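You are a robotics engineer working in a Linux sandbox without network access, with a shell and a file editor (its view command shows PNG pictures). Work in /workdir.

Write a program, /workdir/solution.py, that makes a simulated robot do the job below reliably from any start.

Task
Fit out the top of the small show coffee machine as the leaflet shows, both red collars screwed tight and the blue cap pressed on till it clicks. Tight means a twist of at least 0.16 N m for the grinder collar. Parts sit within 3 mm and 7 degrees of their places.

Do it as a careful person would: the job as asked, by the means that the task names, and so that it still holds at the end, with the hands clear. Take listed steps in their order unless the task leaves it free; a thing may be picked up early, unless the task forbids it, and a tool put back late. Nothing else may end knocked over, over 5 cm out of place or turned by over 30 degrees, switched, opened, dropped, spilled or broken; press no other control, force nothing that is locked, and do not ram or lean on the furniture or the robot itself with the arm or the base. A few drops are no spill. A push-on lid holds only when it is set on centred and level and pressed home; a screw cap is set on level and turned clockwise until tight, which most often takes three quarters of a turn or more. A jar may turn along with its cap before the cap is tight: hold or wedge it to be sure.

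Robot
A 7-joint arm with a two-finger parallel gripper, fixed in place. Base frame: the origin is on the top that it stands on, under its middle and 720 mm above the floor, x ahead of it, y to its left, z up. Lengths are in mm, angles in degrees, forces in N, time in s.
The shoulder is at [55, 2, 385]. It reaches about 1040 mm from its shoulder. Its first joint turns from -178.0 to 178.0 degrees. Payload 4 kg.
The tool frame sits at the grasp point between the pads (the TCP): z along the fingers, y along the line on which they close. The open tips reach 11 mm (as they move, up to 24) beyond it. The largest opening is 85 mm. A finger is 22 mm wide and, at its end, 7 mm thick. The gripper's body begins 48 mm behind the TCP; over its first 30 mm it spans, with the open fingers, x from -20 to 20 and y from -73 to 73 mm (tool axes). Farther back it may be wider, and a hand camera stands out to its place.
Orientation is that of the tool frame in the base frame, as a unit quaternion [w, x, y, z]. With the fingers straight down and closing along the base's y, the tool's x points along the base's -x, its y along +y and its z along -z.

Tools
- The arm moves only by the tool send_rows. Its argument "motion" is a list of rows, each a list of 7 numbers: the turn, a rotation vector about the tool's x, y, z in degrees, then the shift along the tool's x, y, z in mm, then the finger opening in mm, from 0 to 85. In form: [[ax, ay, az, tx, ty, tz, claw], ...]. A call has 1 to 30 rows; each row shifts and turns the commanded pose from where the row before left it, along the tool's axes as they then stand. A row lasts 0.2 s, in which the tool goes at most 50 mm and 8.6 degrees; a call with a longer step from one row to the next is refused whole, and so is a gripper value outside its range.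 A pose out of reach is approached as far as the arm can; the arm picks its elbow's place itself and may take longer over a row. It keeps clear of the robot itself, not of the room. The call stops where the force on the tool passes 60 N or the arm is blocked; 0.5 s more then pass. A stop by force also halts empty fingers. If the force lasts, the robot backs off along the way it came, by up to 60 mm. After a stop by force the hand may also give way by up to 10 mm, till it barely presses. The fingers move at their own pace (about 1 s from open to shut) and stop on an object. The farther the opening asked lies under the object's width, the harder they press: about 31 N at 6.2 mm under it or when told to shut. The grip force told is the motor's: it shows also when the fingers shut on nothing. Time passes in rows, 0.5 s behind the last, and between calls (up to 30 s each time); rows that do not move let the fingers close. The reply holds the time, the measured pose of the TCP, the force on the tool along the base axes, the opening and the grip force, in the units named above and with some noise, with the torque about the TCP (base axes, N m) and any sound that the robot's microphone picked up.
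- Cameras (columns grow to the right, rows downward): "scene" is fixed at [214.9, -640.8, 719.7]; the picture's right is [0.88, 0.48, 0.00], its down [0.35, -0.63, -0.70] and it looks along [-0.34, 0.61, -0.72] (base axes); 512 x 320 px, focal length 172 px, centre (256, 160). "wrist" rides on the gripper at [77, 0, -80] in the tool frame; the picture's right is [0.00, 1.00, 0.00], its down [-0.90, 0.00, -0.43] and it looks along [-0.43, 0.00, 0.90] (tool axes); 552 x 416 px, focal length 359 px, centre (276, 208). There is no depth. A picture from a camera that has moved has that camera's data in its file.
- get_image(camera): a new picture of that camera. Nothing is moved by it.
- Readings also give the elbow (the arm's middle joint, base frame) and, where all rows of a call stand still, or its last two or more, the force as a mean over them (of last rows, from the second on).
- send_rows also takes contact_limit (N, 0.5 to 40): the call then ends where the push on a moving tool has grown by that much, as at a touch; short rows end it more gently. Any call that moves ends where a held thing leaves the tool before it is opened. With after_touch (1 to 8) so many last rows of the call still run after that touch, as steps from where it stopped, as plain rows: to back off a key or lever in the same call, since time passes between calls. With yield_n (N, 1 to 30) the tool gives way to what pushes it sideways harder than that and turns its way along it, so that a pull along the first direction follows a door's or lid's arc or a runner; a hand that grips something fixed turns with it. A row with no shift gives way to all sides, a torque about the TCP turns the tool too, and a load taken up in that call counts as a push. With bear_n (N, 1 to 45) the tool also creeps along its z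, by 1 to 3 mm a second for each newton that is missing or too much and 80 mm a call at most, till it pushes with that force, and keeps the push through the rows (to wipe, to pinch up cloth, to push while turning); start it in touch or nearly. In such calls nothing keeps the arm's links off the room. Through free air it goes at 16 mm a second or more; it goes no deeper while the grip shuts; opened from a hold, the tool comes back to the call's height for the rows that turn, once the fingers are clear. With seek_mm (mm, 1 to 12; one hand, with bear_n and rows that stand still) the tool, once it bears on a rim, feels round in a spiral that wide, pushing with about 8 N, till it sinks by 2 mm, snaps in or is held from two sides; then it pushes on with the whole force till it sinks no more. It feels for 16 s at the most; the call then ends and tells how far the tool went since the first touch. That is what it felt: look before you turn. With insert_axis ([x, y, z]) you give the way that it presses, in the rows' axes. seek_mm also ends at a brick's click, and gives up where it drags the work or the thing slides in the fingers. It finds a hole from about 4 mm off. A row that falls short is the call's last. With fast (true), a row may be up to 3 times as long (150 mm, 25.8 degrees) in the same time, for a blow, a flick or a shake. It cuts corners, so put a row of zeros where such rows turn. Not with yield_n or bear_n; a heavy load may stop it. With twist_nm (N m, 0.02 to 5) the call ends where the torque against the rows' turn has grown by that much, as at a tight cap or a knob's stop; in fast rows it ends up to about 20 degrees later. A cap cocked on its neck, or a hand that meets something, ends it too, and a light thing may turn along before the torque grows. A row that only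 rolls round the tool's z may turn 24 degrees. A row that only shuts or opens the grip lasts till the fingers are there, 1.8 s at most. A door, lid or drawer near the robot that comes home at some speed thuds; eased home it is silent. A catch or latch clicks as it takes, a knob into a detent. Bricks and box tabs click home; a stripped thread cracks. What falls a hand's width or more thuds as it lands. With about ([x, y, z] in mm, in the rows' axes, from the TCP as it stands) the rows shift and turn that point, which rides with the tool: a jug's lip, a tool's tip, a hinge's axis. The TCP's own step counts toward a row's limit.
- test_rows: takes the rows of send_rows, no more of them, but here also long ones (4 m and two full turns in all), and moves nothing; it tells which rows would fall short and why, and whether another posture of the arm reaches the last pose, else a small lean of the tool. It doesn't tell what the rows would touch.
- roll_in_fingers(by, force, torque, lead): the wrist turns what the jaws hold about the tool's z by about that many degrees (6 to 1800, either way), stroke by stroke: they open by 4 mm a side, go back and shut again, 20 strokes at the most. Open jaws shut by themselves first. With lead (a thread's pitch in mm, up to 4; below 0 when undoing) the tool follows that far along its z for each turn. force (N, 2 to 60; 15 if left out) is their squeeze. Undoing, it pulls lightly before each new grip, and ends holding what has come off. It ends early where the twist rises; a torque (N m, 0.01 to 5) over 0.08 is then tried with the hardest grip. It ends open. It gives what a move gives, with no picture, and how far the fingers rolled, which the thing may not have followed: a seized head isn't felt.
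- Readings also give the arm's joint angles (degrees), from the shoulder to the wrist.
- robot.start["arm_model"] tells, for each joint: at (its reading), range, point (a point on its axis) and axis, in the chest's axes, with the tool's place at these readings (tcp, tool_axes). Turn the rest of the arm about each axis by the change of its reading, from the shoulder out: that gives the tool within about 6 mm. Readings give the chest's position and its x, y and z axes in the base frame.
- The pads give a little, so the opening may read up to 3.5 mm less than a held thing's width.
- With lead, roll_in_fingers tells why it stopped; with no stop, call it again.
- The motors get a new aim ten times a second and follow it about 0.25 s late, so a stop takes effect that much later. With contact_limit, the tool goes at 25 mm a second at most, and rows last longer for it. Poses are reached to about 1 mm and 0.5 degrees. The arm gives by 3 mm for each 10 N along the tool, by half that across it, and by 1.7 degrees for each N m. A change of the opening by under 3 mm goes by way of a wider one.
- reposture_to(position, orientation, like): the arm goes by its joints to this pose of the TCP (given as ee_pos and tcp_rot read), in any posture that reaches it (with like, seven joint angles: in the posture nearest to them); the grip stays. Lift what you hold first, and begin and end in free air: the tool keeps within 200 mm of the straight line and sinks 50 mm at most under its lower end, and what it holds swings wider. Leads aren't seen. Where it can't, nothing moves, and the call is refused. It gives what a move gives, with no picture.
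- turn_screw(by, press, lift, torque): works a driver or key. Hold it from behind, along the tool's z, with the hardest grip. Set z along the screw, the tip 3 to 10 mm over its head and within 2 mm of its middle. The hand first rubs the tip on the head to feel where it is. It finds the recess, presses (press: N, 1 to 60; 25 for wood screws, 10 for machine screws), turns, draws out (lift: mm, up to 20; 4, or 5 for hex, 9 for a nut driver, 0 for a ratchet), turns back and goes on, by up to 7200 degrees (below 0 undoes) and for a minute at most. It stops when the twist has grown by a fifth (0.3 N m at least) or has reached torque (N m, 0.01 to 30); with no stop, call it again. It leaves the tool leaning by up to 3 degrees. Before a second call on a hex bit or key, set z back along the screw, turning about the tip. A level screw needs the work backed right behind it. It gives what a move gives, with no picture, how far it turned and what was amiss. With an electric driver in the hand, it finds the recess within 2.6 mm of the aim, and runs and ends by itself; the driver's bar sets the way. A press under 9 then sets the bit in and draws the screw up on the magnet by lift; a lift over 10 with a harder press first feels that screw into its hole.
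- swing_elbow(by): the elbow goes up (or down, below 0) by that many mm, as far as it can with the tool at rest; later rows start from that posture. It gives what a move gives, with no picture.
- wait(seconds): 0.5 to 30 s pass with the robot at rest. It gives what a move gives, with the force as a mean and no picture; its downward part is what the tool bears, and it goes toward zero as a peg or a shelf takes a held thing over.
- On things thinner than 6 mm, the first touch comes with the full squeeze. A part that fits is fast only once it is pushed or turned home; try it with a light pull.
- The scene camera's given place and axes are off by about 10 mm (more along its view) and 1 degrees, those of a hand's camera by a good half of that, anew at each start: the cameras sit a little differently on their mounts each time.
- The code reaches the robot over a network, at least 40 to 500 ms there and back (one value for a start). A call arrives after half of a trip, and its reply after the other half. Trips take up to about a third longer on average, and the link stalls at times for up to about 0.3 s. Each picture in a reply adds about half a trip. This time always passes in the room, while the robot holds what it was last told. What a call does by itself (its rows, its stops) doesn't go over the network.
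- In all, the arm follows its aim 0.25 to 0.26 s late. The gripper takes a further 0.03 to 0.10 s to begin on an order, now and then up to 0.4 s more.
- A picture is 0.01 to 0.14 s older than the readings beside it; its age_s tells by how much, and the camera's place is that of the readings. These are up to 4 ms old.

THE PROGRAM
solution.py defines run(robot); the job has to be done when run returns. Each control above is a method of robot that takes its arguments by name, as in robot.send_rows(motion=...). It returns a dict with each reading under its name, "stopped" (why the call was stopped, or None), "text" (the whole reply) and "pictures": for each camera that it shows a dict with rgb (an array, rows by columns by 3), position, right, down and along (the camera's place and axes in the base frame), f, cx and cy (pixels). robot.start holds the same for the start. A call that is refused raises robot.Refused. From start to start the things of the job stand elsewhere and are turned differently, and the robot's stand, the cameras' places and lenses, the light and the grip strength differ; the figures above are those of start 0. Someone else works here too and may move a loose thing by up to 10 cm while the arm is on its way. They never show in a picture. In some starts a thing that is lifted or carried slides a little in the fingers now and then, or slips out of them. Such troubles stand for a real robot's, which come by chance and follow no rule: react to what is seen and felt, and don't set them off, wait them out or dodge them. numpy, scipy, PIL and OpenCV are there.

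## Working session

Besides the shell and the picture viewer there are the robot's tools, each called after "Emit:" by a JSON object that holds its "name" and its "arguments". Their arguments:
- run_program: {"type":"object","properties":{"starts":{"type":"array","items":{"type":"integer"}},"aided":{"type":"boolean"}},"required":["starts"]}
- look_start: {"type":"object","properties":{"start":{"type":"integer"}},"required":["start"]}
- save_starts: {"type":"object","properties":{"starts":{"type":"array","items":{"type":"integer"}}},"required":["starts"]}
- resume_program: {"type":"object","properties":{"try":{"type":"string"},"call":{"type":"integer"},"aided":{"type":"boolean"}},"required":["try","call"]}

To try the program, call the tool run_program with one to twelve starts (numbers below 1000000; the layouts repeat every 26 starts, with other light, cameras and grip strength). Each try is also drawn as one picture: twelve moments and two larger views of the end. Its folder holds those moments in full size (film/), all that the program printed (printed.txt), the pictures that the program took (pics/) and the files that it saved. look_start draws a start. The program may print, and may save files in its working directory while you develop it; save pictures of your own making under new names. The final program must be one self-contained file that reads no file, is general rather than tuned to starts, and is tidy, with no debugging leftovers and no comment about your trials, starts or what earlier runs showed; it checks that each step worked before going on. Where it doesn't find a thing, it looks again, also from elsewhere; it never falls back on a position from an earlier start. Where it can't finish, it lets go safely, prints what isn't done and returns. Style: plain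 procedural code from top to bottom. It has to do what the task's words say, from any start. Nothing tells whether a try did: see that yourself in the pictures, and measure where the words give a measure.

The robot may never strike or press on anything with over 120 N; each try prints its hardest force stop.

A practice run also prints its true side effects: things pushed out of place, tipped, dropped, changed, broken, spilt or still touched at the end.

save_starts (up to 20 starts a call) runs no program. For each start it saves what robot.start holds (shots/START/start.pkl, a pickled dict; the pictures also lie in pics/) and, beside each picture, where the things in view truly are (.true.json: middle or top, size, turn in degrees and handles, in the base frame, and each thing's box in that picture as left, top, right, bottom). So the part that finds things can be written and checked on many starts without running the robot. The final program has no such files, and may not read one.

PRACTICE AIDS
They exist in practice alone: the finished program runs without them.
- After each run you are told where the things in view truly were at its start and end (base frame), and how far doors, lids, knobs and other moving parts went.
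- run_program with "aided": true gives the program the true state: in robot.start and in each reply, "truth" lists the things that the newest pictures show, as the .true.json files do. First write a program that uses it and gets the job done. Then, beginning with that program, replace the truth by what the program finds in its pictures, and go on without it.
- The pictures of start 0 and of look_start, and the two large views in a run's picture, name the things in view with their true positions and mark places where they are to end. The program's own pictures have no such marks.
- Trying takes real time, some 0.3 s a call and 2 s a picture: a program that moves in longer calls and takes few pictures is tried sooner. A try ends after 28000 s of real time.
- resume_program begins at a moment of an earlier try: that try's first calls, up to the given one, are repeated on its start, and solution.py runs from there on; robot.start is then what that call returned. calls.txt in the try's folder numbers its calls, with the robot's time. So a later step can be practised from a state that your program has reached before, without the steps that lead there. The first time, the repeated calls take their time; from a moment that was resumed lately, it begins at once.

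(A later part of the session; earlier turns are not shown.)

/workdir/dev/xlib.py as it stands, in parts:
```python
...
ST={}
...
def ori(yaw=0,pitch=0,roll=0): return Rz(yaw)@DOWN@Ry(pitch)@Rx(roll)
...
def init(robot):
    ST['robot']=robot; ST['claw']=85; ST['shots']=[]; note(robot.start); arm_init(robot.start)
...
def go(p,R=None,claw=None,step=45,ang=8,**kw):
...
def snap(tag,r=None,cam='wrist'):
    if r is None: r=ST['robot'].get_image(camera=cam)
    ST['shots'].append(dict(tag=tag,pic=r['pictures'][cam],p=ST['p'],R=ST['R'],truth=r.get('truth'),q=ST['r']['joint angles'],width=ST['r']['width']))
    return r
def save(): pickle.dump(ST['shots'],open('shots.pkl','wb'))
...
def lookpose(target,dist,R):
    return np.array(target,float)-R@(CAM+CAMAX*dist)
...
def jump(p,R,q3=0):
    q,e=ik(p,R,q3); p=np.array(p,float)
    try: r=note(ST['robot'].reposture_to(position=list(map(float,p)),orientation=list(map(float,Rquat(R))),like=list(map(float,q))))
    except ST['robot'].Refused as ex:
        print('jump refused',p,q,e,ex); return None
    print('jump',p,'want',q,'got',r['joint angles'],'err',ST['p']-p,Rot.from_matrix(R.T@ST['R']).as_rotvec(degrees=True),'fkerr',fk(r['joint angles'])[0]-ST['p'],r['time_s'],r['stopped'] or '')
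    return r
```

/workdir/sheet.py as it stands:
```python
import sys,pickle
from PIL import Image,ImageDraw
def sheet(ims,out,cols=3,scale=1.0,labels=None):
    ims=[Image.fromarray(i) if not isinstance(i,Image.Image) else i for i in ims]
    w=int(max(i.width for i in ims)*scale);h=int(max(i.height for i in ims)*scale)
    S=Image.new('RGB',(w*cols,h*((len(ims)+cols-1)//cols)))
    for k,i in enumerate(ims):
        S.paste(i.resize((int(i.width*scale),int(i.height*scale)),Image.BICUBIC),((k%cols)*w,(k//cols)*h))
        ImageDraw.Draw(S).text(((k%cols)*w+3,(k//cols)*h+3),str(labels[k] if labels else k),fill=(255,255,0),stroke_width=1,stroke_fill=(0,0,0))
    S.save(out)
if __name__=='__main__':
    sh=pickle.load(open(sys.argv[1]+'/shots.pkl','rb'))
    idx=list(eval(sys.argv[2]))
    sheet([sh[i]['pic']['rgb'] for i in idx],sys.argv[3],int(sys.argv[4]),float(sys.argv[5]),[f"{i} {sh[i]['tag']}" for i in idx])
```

View /workdir/pics/a.png

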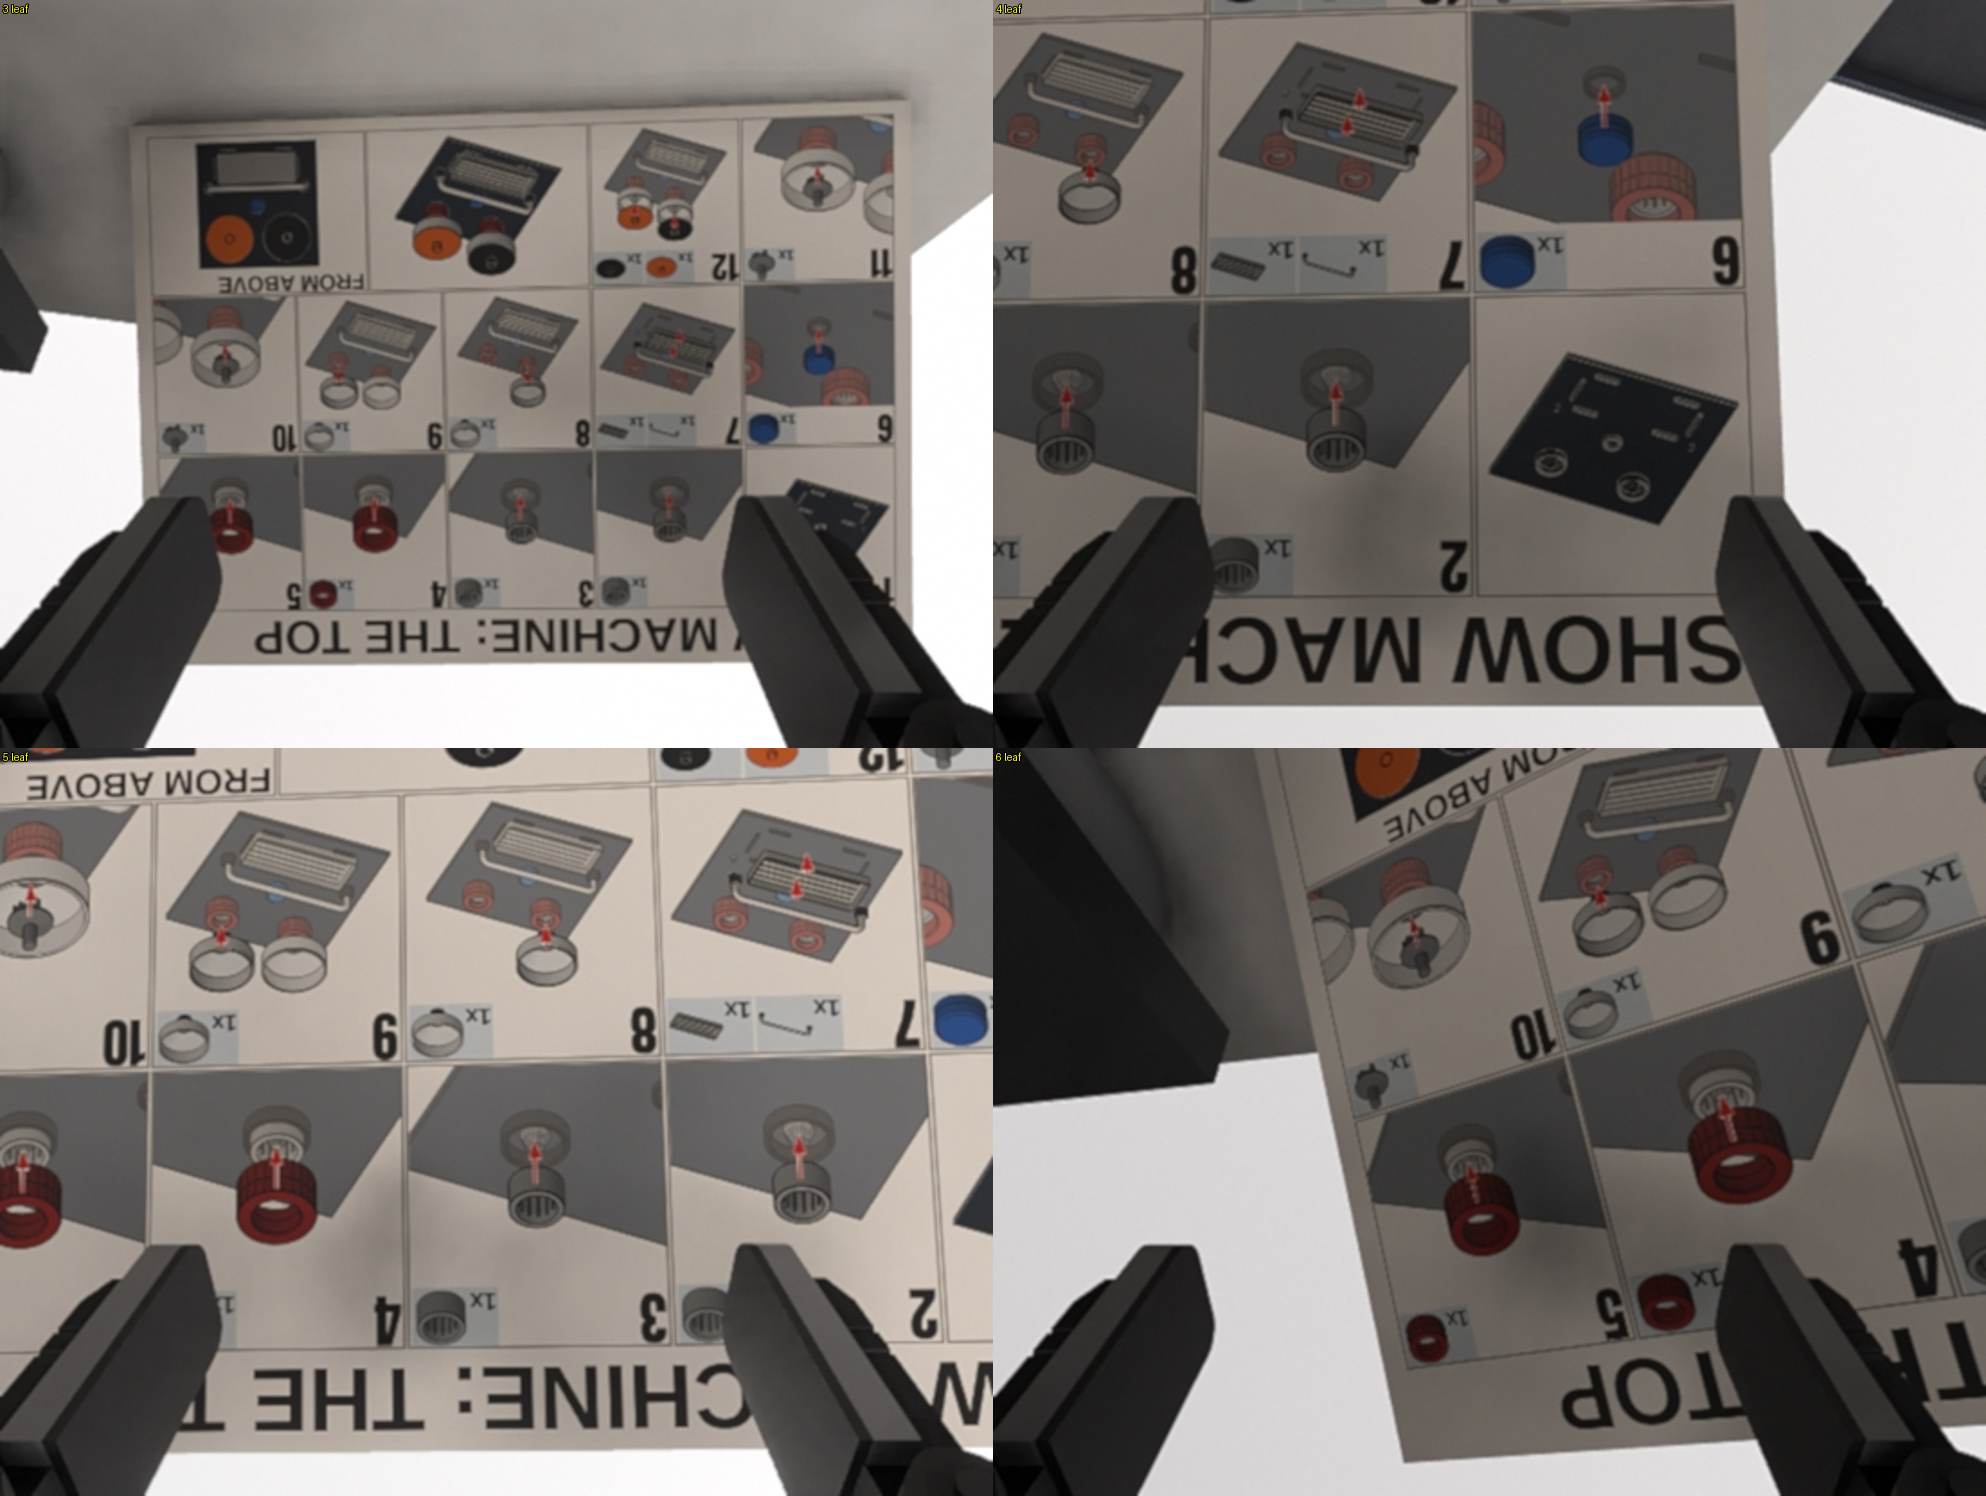

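View /workdir/pics/b.png

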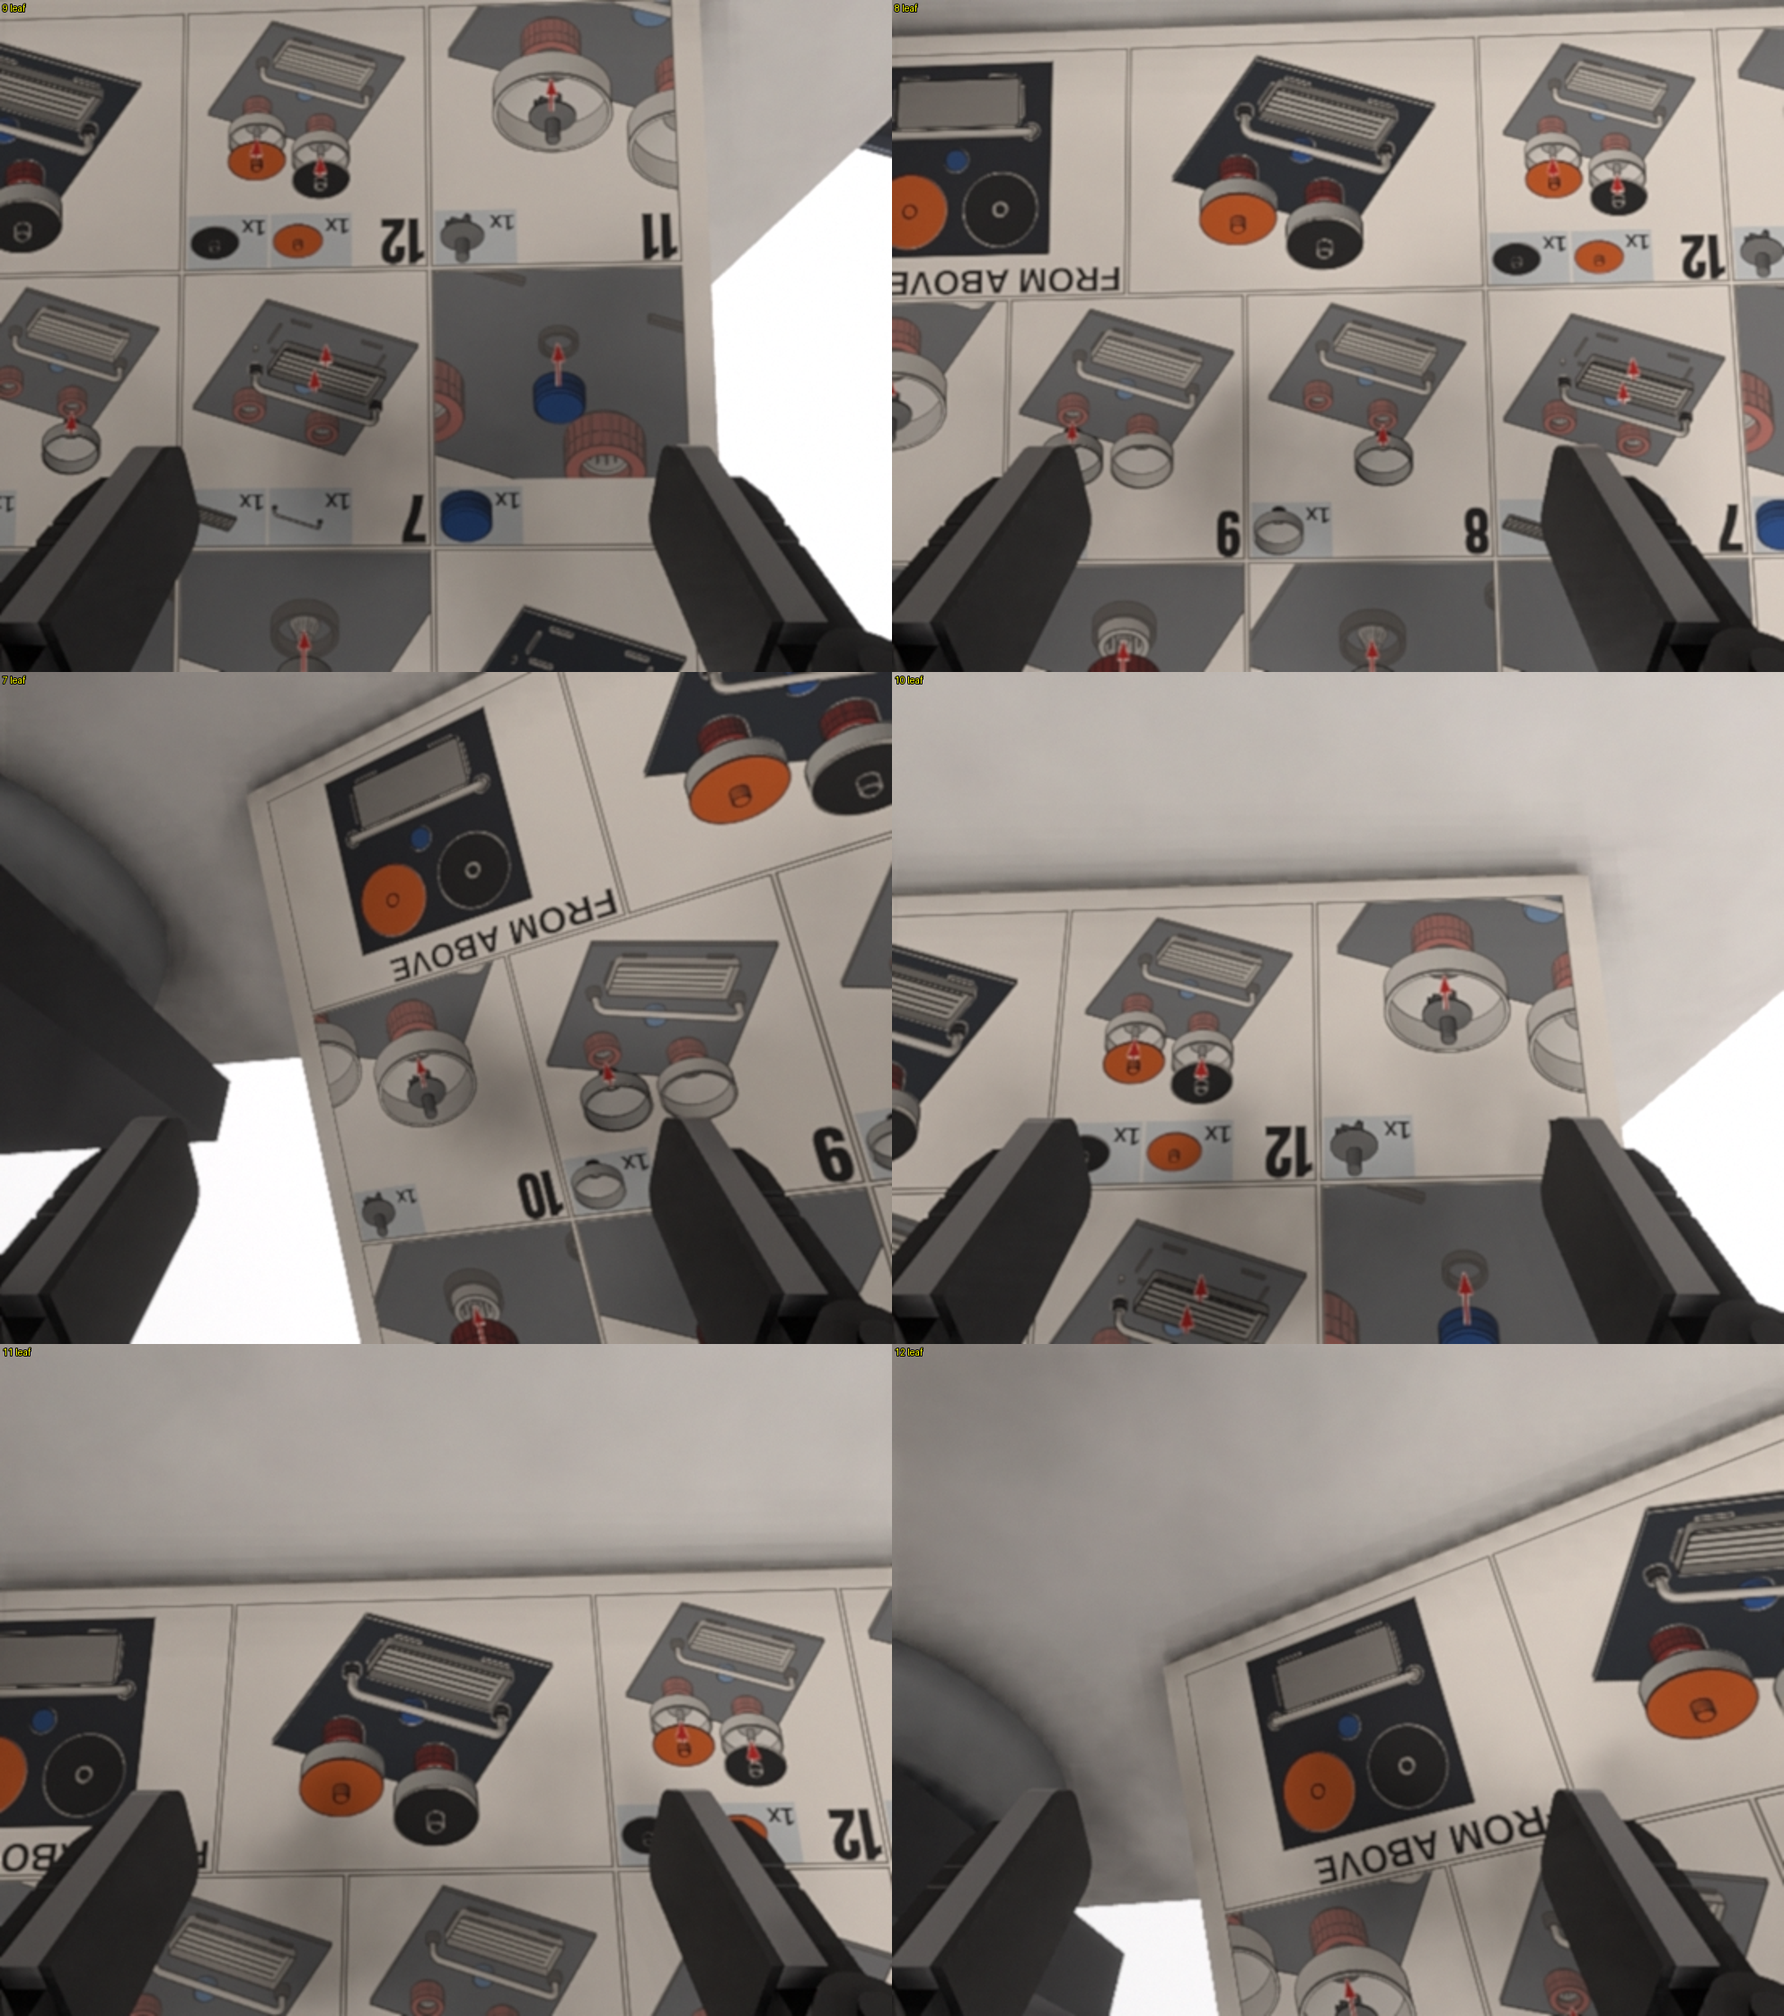

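View /workdir/pics/c.png

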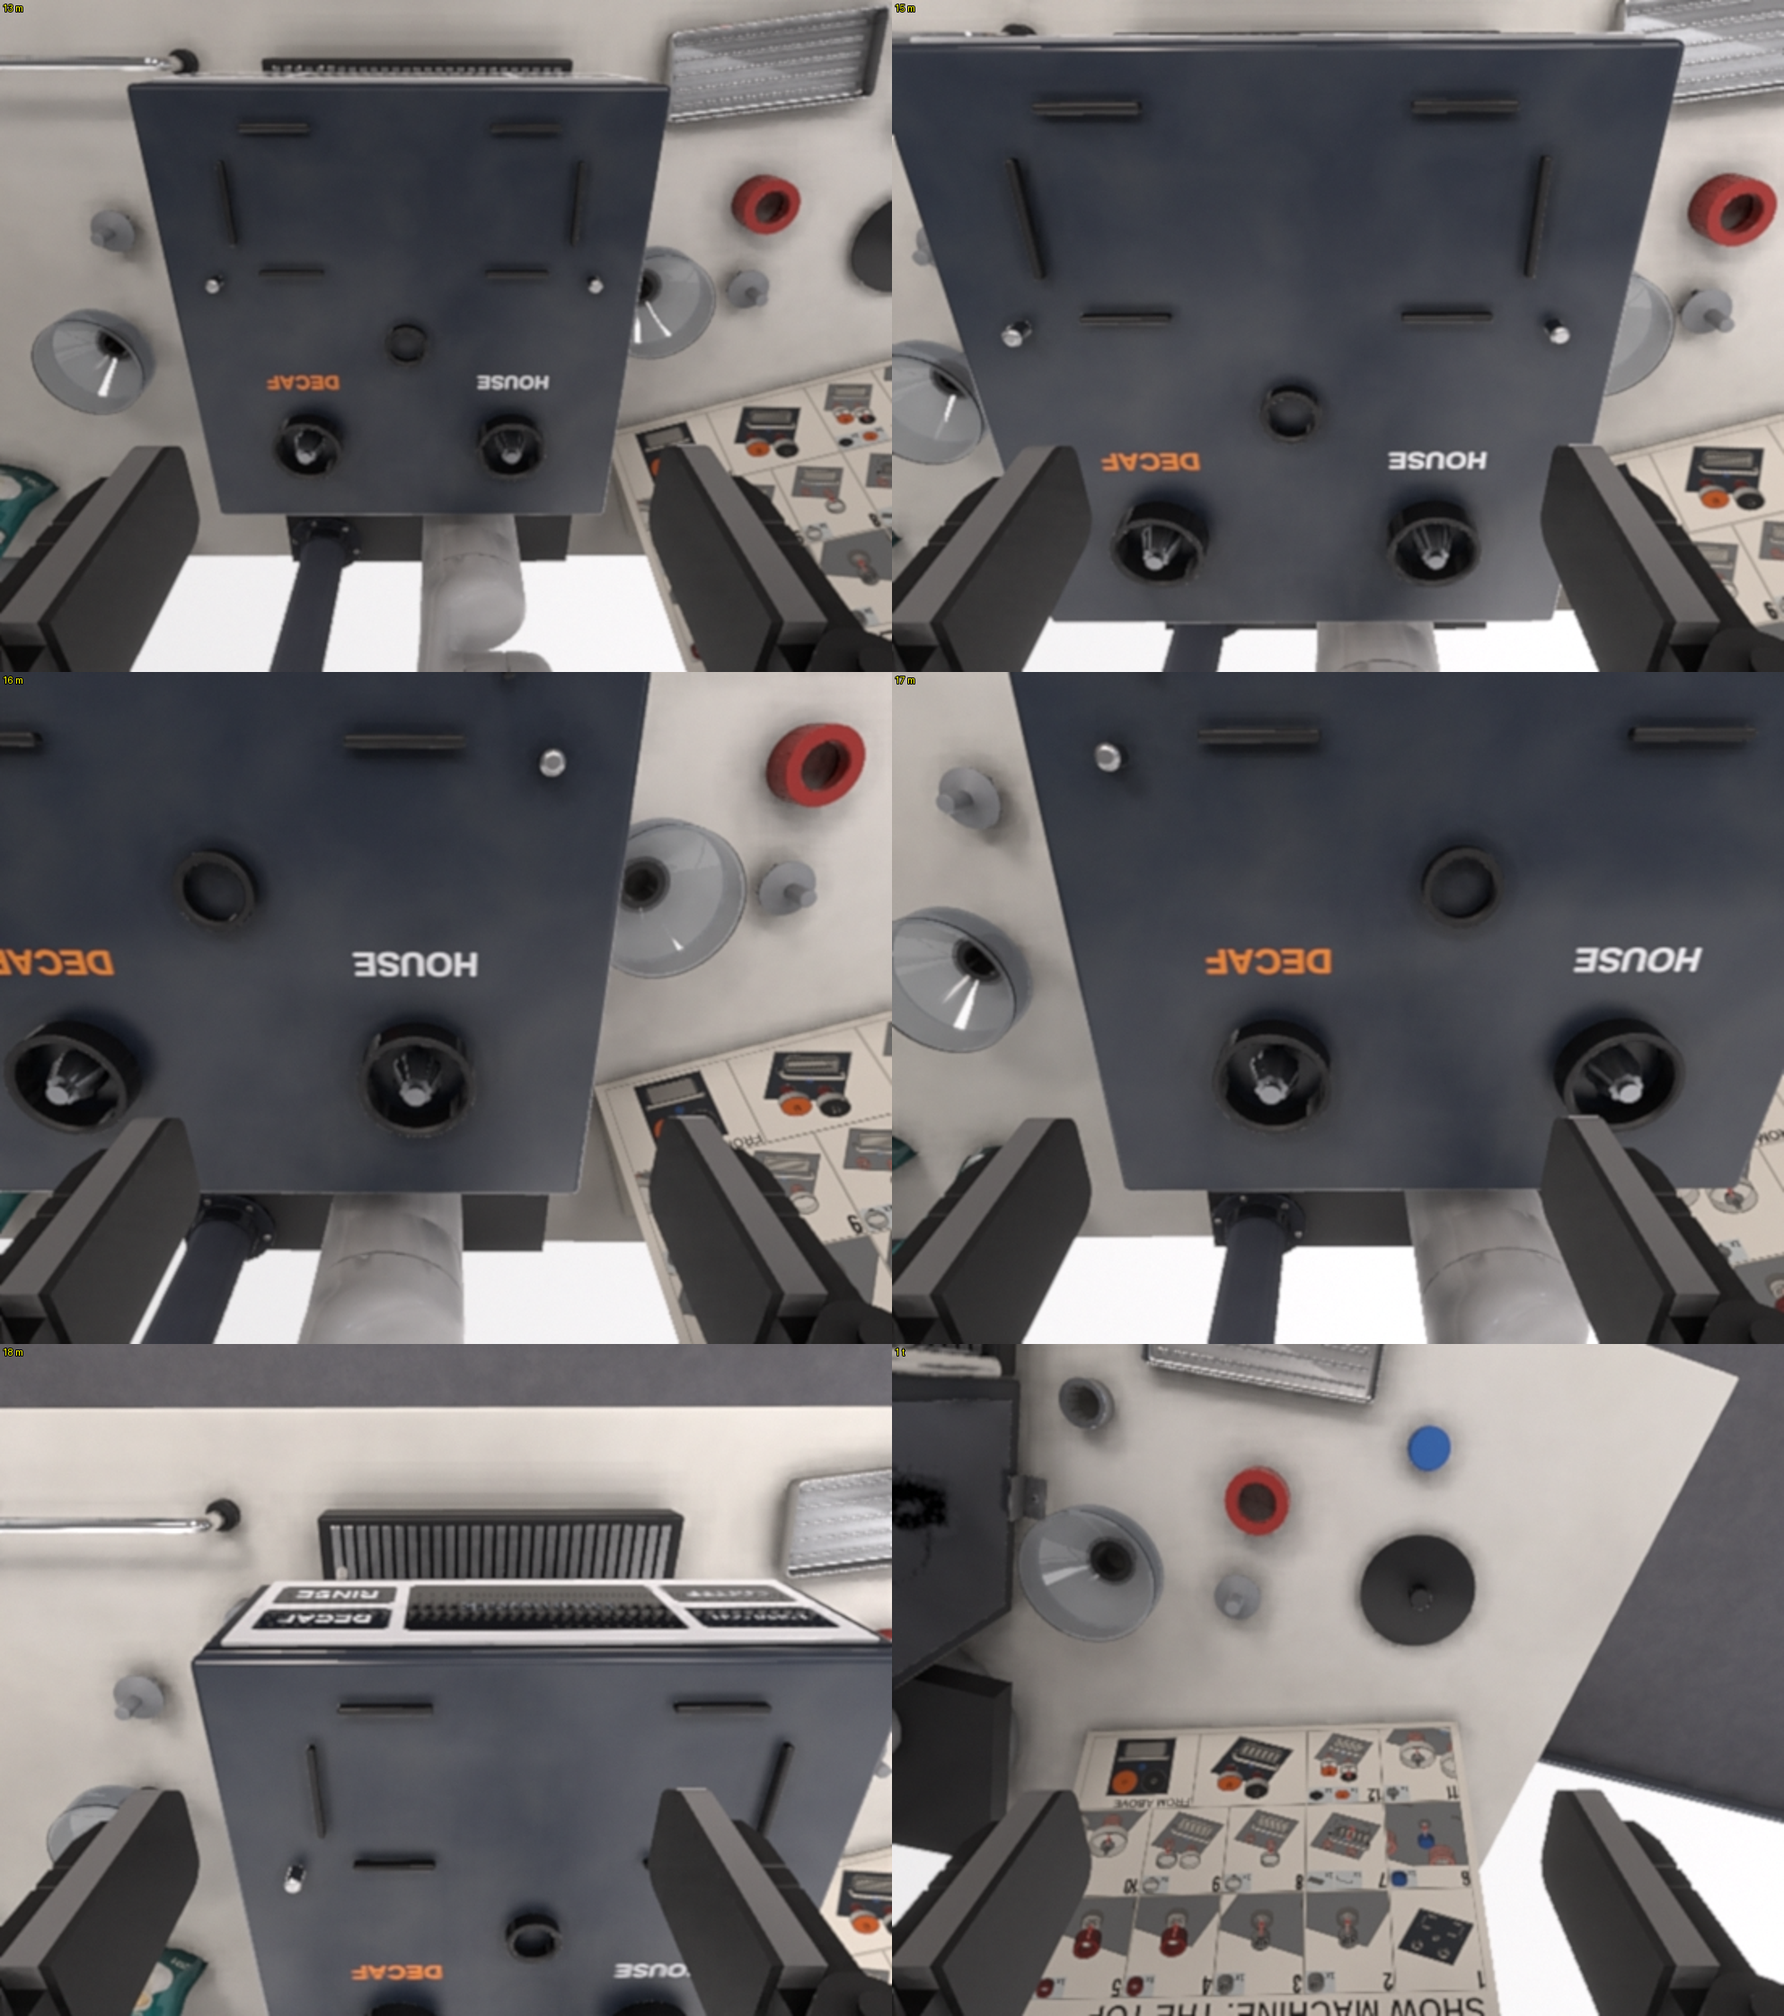

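```bash
cd /workdir; cat > dev/x2.py <<'E'
def run(robot):
    init(robot)
    jump([400,-30,540],ori(-90))
    jump([380,-380,500],ori(-164))
    def view(tag,c,dist,yaw,pitch,first=False):
        R=ori(yaw,pitch); p=lookpose(c,dist,R)
        go([ST['p'][0],ST['p'][1],max(ST['p'][2],170)])
        if jump([p[0],p[1],max(p[2],170)],R) is None: return
        go(p,R); robot.wait(seconds=.5); snap(tag)
    go([380,-380,200])
    view('collar',[344,-318,16],170,90,25)
    view('collar',[344,-318,16],160,90,-10)
    view('collar',[344,-318,16],190,130,-35)
    view('burr',[383,-156,12],170,90,-10)
    view('burr',[383,-156,12],190,110,-35)
    view('hopper',[252,-196,43],230,110,-5)
    view('hopper',[252,-196,43],240,120,-50)
    view('guard',[249,-319,28],190,120,0)
    view('guard',[249,-319,28],190,160,-45)
    view('lid',[300,-492,15],200,120,0)
    view('lid',[300,-492,15],220,170,-45)
    view('cap',[431,-456,10],150,120,0)
    view('cap',[431,-456,10],170,-100,-40)
    view('pan',[479,-293,10],240,180,0)
    view('pan',[479,-293,10],240,90,-40)
    go([380,-380,300],ori(120))
    for yaw in (120,165,210,255):
        jump([130,-400,480],ori(yaw,0)); snap('hand',cam='scene')
    jump([380,-380,500],ori(-164))
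    jump([600,-250,480],ori(150,-10)); snap('m')
    jump([640,-200,330],ori(150,-30)); snap('m')
    jump([600,-250,480],ori(150,-10))
    jump([600,300,480],ori(-150,-10)); snap('m')
    jump([380,450,480],ori(-90,0)); snap('m')
    go([380,500,250],ori(-90,-35)); snap('m')
    view('rail',[480,398,29],280,180,0)
    view('rail',[482,516,20],170,-140,-40)
    view('rail',[482,516,20],170,-90,0)
    view('lid',[322,636,15],200,-90,0)
    view('lid',[322,636,15],220,130,-45)
    go([380,450,300],ori(-90,0))
    jump([200,450,450],ori(-120,0)); snap('m')
    save()
E
cat dev/xlib.py dev/x2.py > solution.py
```

```text
(no output)
```

Emit:
{"name": "run_program", "arguments": {"starts": [52], "aided": true}}

```text
start 52: the program ran to its end; ended at 210 s after 121 calls; force stops 0; side effects: none; picture: runs/006_start52/film.png
truly, at the start (base frame, mm): cup warming pan middle [479.0, -293.0, 10.0], turned 97.0 degrees; cup rail middle [480.0, 398.0, 29.0], turned 89.0 degrees; ring burr middle [383.0, -156.0, 12.0], turned 101.0 degrees; empty bean hopper middle [252.0, -196.0, 43.0], turned 77.0 degrees; finger guard middle [249.0, -319.0, 28.0], turned -158.0 degrees; house lid middle [300.0, -492.0, 15.0], turned -81.0 degrees; ring burr middle [386.0, 270.0, 12.0], turned -115.0 degrees; finger guard middle [316.0, 381.0, 28.0], turned 139.0 degrees; decaf lid middle [322.0, 636.0, 15.0], turned -93.0 degrees; tablet chute cap middle [431.0, -456.0, 10.0], turned 115.0 degrees; grinder collar middle [344.0, -318.0, 16.0], turned 100.0 degrees
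truly, at the end (base frame, mm): cup warming pan middle [479.0, -293.0, 10.0], turned 97.0 degrees; cup rail middle [480.0, 398.0, 29.0], turned 89.0 degrees; ring burr middle [383.0, -156.0, 12.0], turned 101.0 degrees; empty bean hopper middle [252.0, -196.0, 43.0], turned 77.0 degrees; finger guard middle [249.0, -319.0, 28.0], turned -158.0 degrees; house lid middle [300.0, -492.0, 15.0], turned -81.0 degrees; ring burr middle [386.0, 270.0, 12.0], turned -115.0 degrees; empty bean hopper middle [181.0, 410.0, 43.0], turned 159.0 degrees; finger guard middle [316.0, 381.0, 28.0], turned 139.0 degrees; decaf lid middle [322.0, 636.0, 15.0], turned -93.0 degrees; tablet chute cap middle [431.0, -456.0, 10.0], turned 115.0 degrees; grinder collar middle [344.0, -318.0, 16.0], turned 100.0 degrees; grinder collar middle [169.0, 276.0, 16.0], turned 140.0 degrees
 [64.3, 65.2, 10.8, 20.0, 4.0, 116.9, 33.4] F [0.2, 0.6, 0.4] w 85.2 t 168.6 
jump [523.62 398.   201.67] want [ 40.48  51.23   0.    64.61   0.    64.15 -40.51] got [41.1, 51.3, 1.0, 64.5, -0.8, 64.4, -40.1] err [-0.22  0.1  -0.17] [-0.23  0.   -0.  ] fkerr [-1.05  0.57 -0.19] 173.3 
go [523.62 398.   201.67] err [-0.12 -0.1  -0.07] [ 0.23 -0.   -0.  ] q [40.8, 51.0, 0.8, 65.0, -1.0, 63.7, -39.8] F [0.6, 0.1, -0.1] w 85.2 t 174.4 
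go [523.5 397.9 201.6] err [0. 0. 0.] [0. 0. 0.] q [40.8, 51.0, 0.8, 65.0, -1.0, 63.7, -39.8] F [0.6, 0.3, 0.3] w 85.2 t 177.1 
jump refused [515.94 544.48 170.  ] [ 47.74  82.49   0.    13.65  -3.4  122.3   -7.1 ] 0.563867094063675 it found no way there; nothing moved
go [523.5 397.9 201.6] err [0. 0. 0.] [0. 0. 0.] q [40.8, 51.0, 0.8, 65.0, -1.0, 63.7, -39.8] F [-0.1, 0.1, 0.3] w 85.2 t 178.4 
jump [482.   512.24 170.  ] want [50.36 61.14  0.   49.01  0.01 69.84 39.61] got [50.1, 61.2, -1.2, 48.9, 1.3, 69.9, 38.8] err [0.4  0.16 0.4 ] [-0.24 -0.08  0.16] fkerr [-1.06  0.62 -0.28] 183.4 
go [482.   512.24  93.41] err [-0.8   0.26 -0.01] [0.32 0.16 0.08] q [49.7, 66.8, -1.6, 51.3, 1.4, 62.0, 38.8] F [-0.5, 0.7, 0.0] w 85.2 t 184.6 
go [481.2 512.5 170. ] err [-0.6 -0.9  0.4] [-0.08  0.08 -0.  ] q [49.6, 60.9, -2.1, 49.6, 1.7, 69.5, 38.7] F [0.2, 0.4, 1.0] w 85.2 t 187.5 
jump [322.   645.16 170.  ] want [67.75 67.54  0.   34.56  0.01 77.89 22.22] got [67.5, 67.7, -1.4, 34.4, 1.5, 78.0, 21.5] err [-0.1  -0.36 -0.1 ] [-0.08 -0.08  0.16] fkerr [-0.34  0.3  -0.64] 189.4 
go [322.   645.16 115.48] err [-0.3   0.54  0.82] [0.   0.   0.16] q [67.4, 70.9, -1.6, 37.0, 1.6, 72.0, 21.5] F [-0.3, 0.1, 0.6] w 85.2 t 190.7 
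go [321.7 645.7 170. ] err [ 0.7 -0.4 -0.2] [0. 0. 0.] q [67.3, 67.7, -1.8, 34.4, 1.7, 77.9, 21.5] F [0.4, 0.4, -0.6] w 85.2 t 193.7 
jump [383.95 562.17 170.  ] want [ 40.19  60.86   0.    68.86 -52.52  63.   -59.68] got [39.7, 60.9, -0.9, 68.8, -51.7, 62.7, -60.0] err [-0.25 -0.07  0.1 ] [-0.13 -0.1   0.02] fkerr [ 0.49 -0.49 -0.01] 198.8 
go [383.95 562.17  86.24] err [2.05 0.43 0.26] [-0.12 -0.26 -0.1 ] q [38.9, 69.7, -2.5, 66.5, -53.1, 58.3, -54.5] F [-1.1, -0.7, 0.0] w 85.2 t 200.0 
go [380. 450. 300.] err [-2.7  0.1 -0.2] [-0.41 -0.08  0.16] q [51.3, 37.7, -6.5, 72.9, 4.7, 69.5, 31.6] F [1.0, -0.8, -0.3] w 85.2 t 206.2 
jump [200. 450. 450.] want [ 72.51  21.94   0.    70.89   0.    87.16 -12.54] got [70.6, 22.1, -3.3, 70.7, 1.5, 87.4, -13.8] err [ 0.  -0.5  0.4] [-0.26 -0.02  0.1 ] fkerr [-0.12 -0.1  -0.22] 209.4
```

```bash
cd /workdir; grep refused runs/006_start52/printed.txt; python3 - <<'E'
import pickle
from sheet import *
sh=pickle.load(open('runs/006_start52/shots.pkl','rb'))
print([(i,s['tag']) for i,s in enumerate(sh)])
idx=[i for i,s in enumerate(sh) if s['tag'] in('collar','burr','guard','cap')]
sheet([sh[i]['pic']['rgb'][108:308,176:376][::-1,::-1].copy() for i in idx],'pics/a.png',3,2.6,idx)
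idx=[i for i,s in enumerate(sh) if s['tag'] in('hopper','lid','pan','rail')]
sheet([sh[i]['pic']['rgb'][50:350,76:476][::-1,::-1].copy() for i in idx],'pics/b.png',3,1.5,idx)
idx=[i for i,s in enumerate(sh) if s['tag'] in('m','hand')]
sheet([sh[i]['pic']['rgb'] for i in idx],'pics/c.png',3,1.2,idx)
E
```

```text
jump refused [ 394.92 -508.74  170.  ] [-44.9   83.13   0.    15.11  23.73 118.73  36.91] 0.16562967934847594 it found no way there; nothing moved
jump refused [ 600. -250.  480.] [-25.41  52.45   0.    13.65  -0.83 123.77  -4.97] 0.09278984309619623 it found no way there; nothing moved
jump refused [ 640. -200.  330.] [-21.36  68.52   0.    13.65  -4.02 127.32  -9.54] 0.20484532063290878 it found no way there; nothing moved
jump refused [ 600. -250.  480.] [-25.41  52.45   0.    13.65  -0.83 123.77  -4.97] 0.09278984309619623 it found no way there; nothing moved
jump refused [600. 300. 480.] [ 28.98  53.31   0.    13.65   0.17 122.91   1.05] 0.15722810747817864 it found no way there; nothing moved
jump refused [515.94 544.48 170.  ] [ 47.74  82.49   0.    13.65  -3.4  122.3   -7.1 ] 0.563867094063675 it found no way there; nothing moved
[(0, 'collar'), (1, 'collar'), (2, 'collar'), (3, 'burr'), (4, 'burr'), (5, 'hopper'), (6, 'hopper'), (7, 'guard'), (8, 'guard'), (9, 'lid'), (10, 'cap'), (11, 'cap'), (12, 'pan'), (13, 'pan'), (14, 'hand'), (15, 'hand'), (16, 'hand'), (17, 'hand'), (18, 'm'), (19, 'm'), (20, 'm'), (21, 'm'), (22, 'm'), (23, 'rail'), (24, 'rail'), (25, 'lid'), (26, 'lid'), (27, 'm')]
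```

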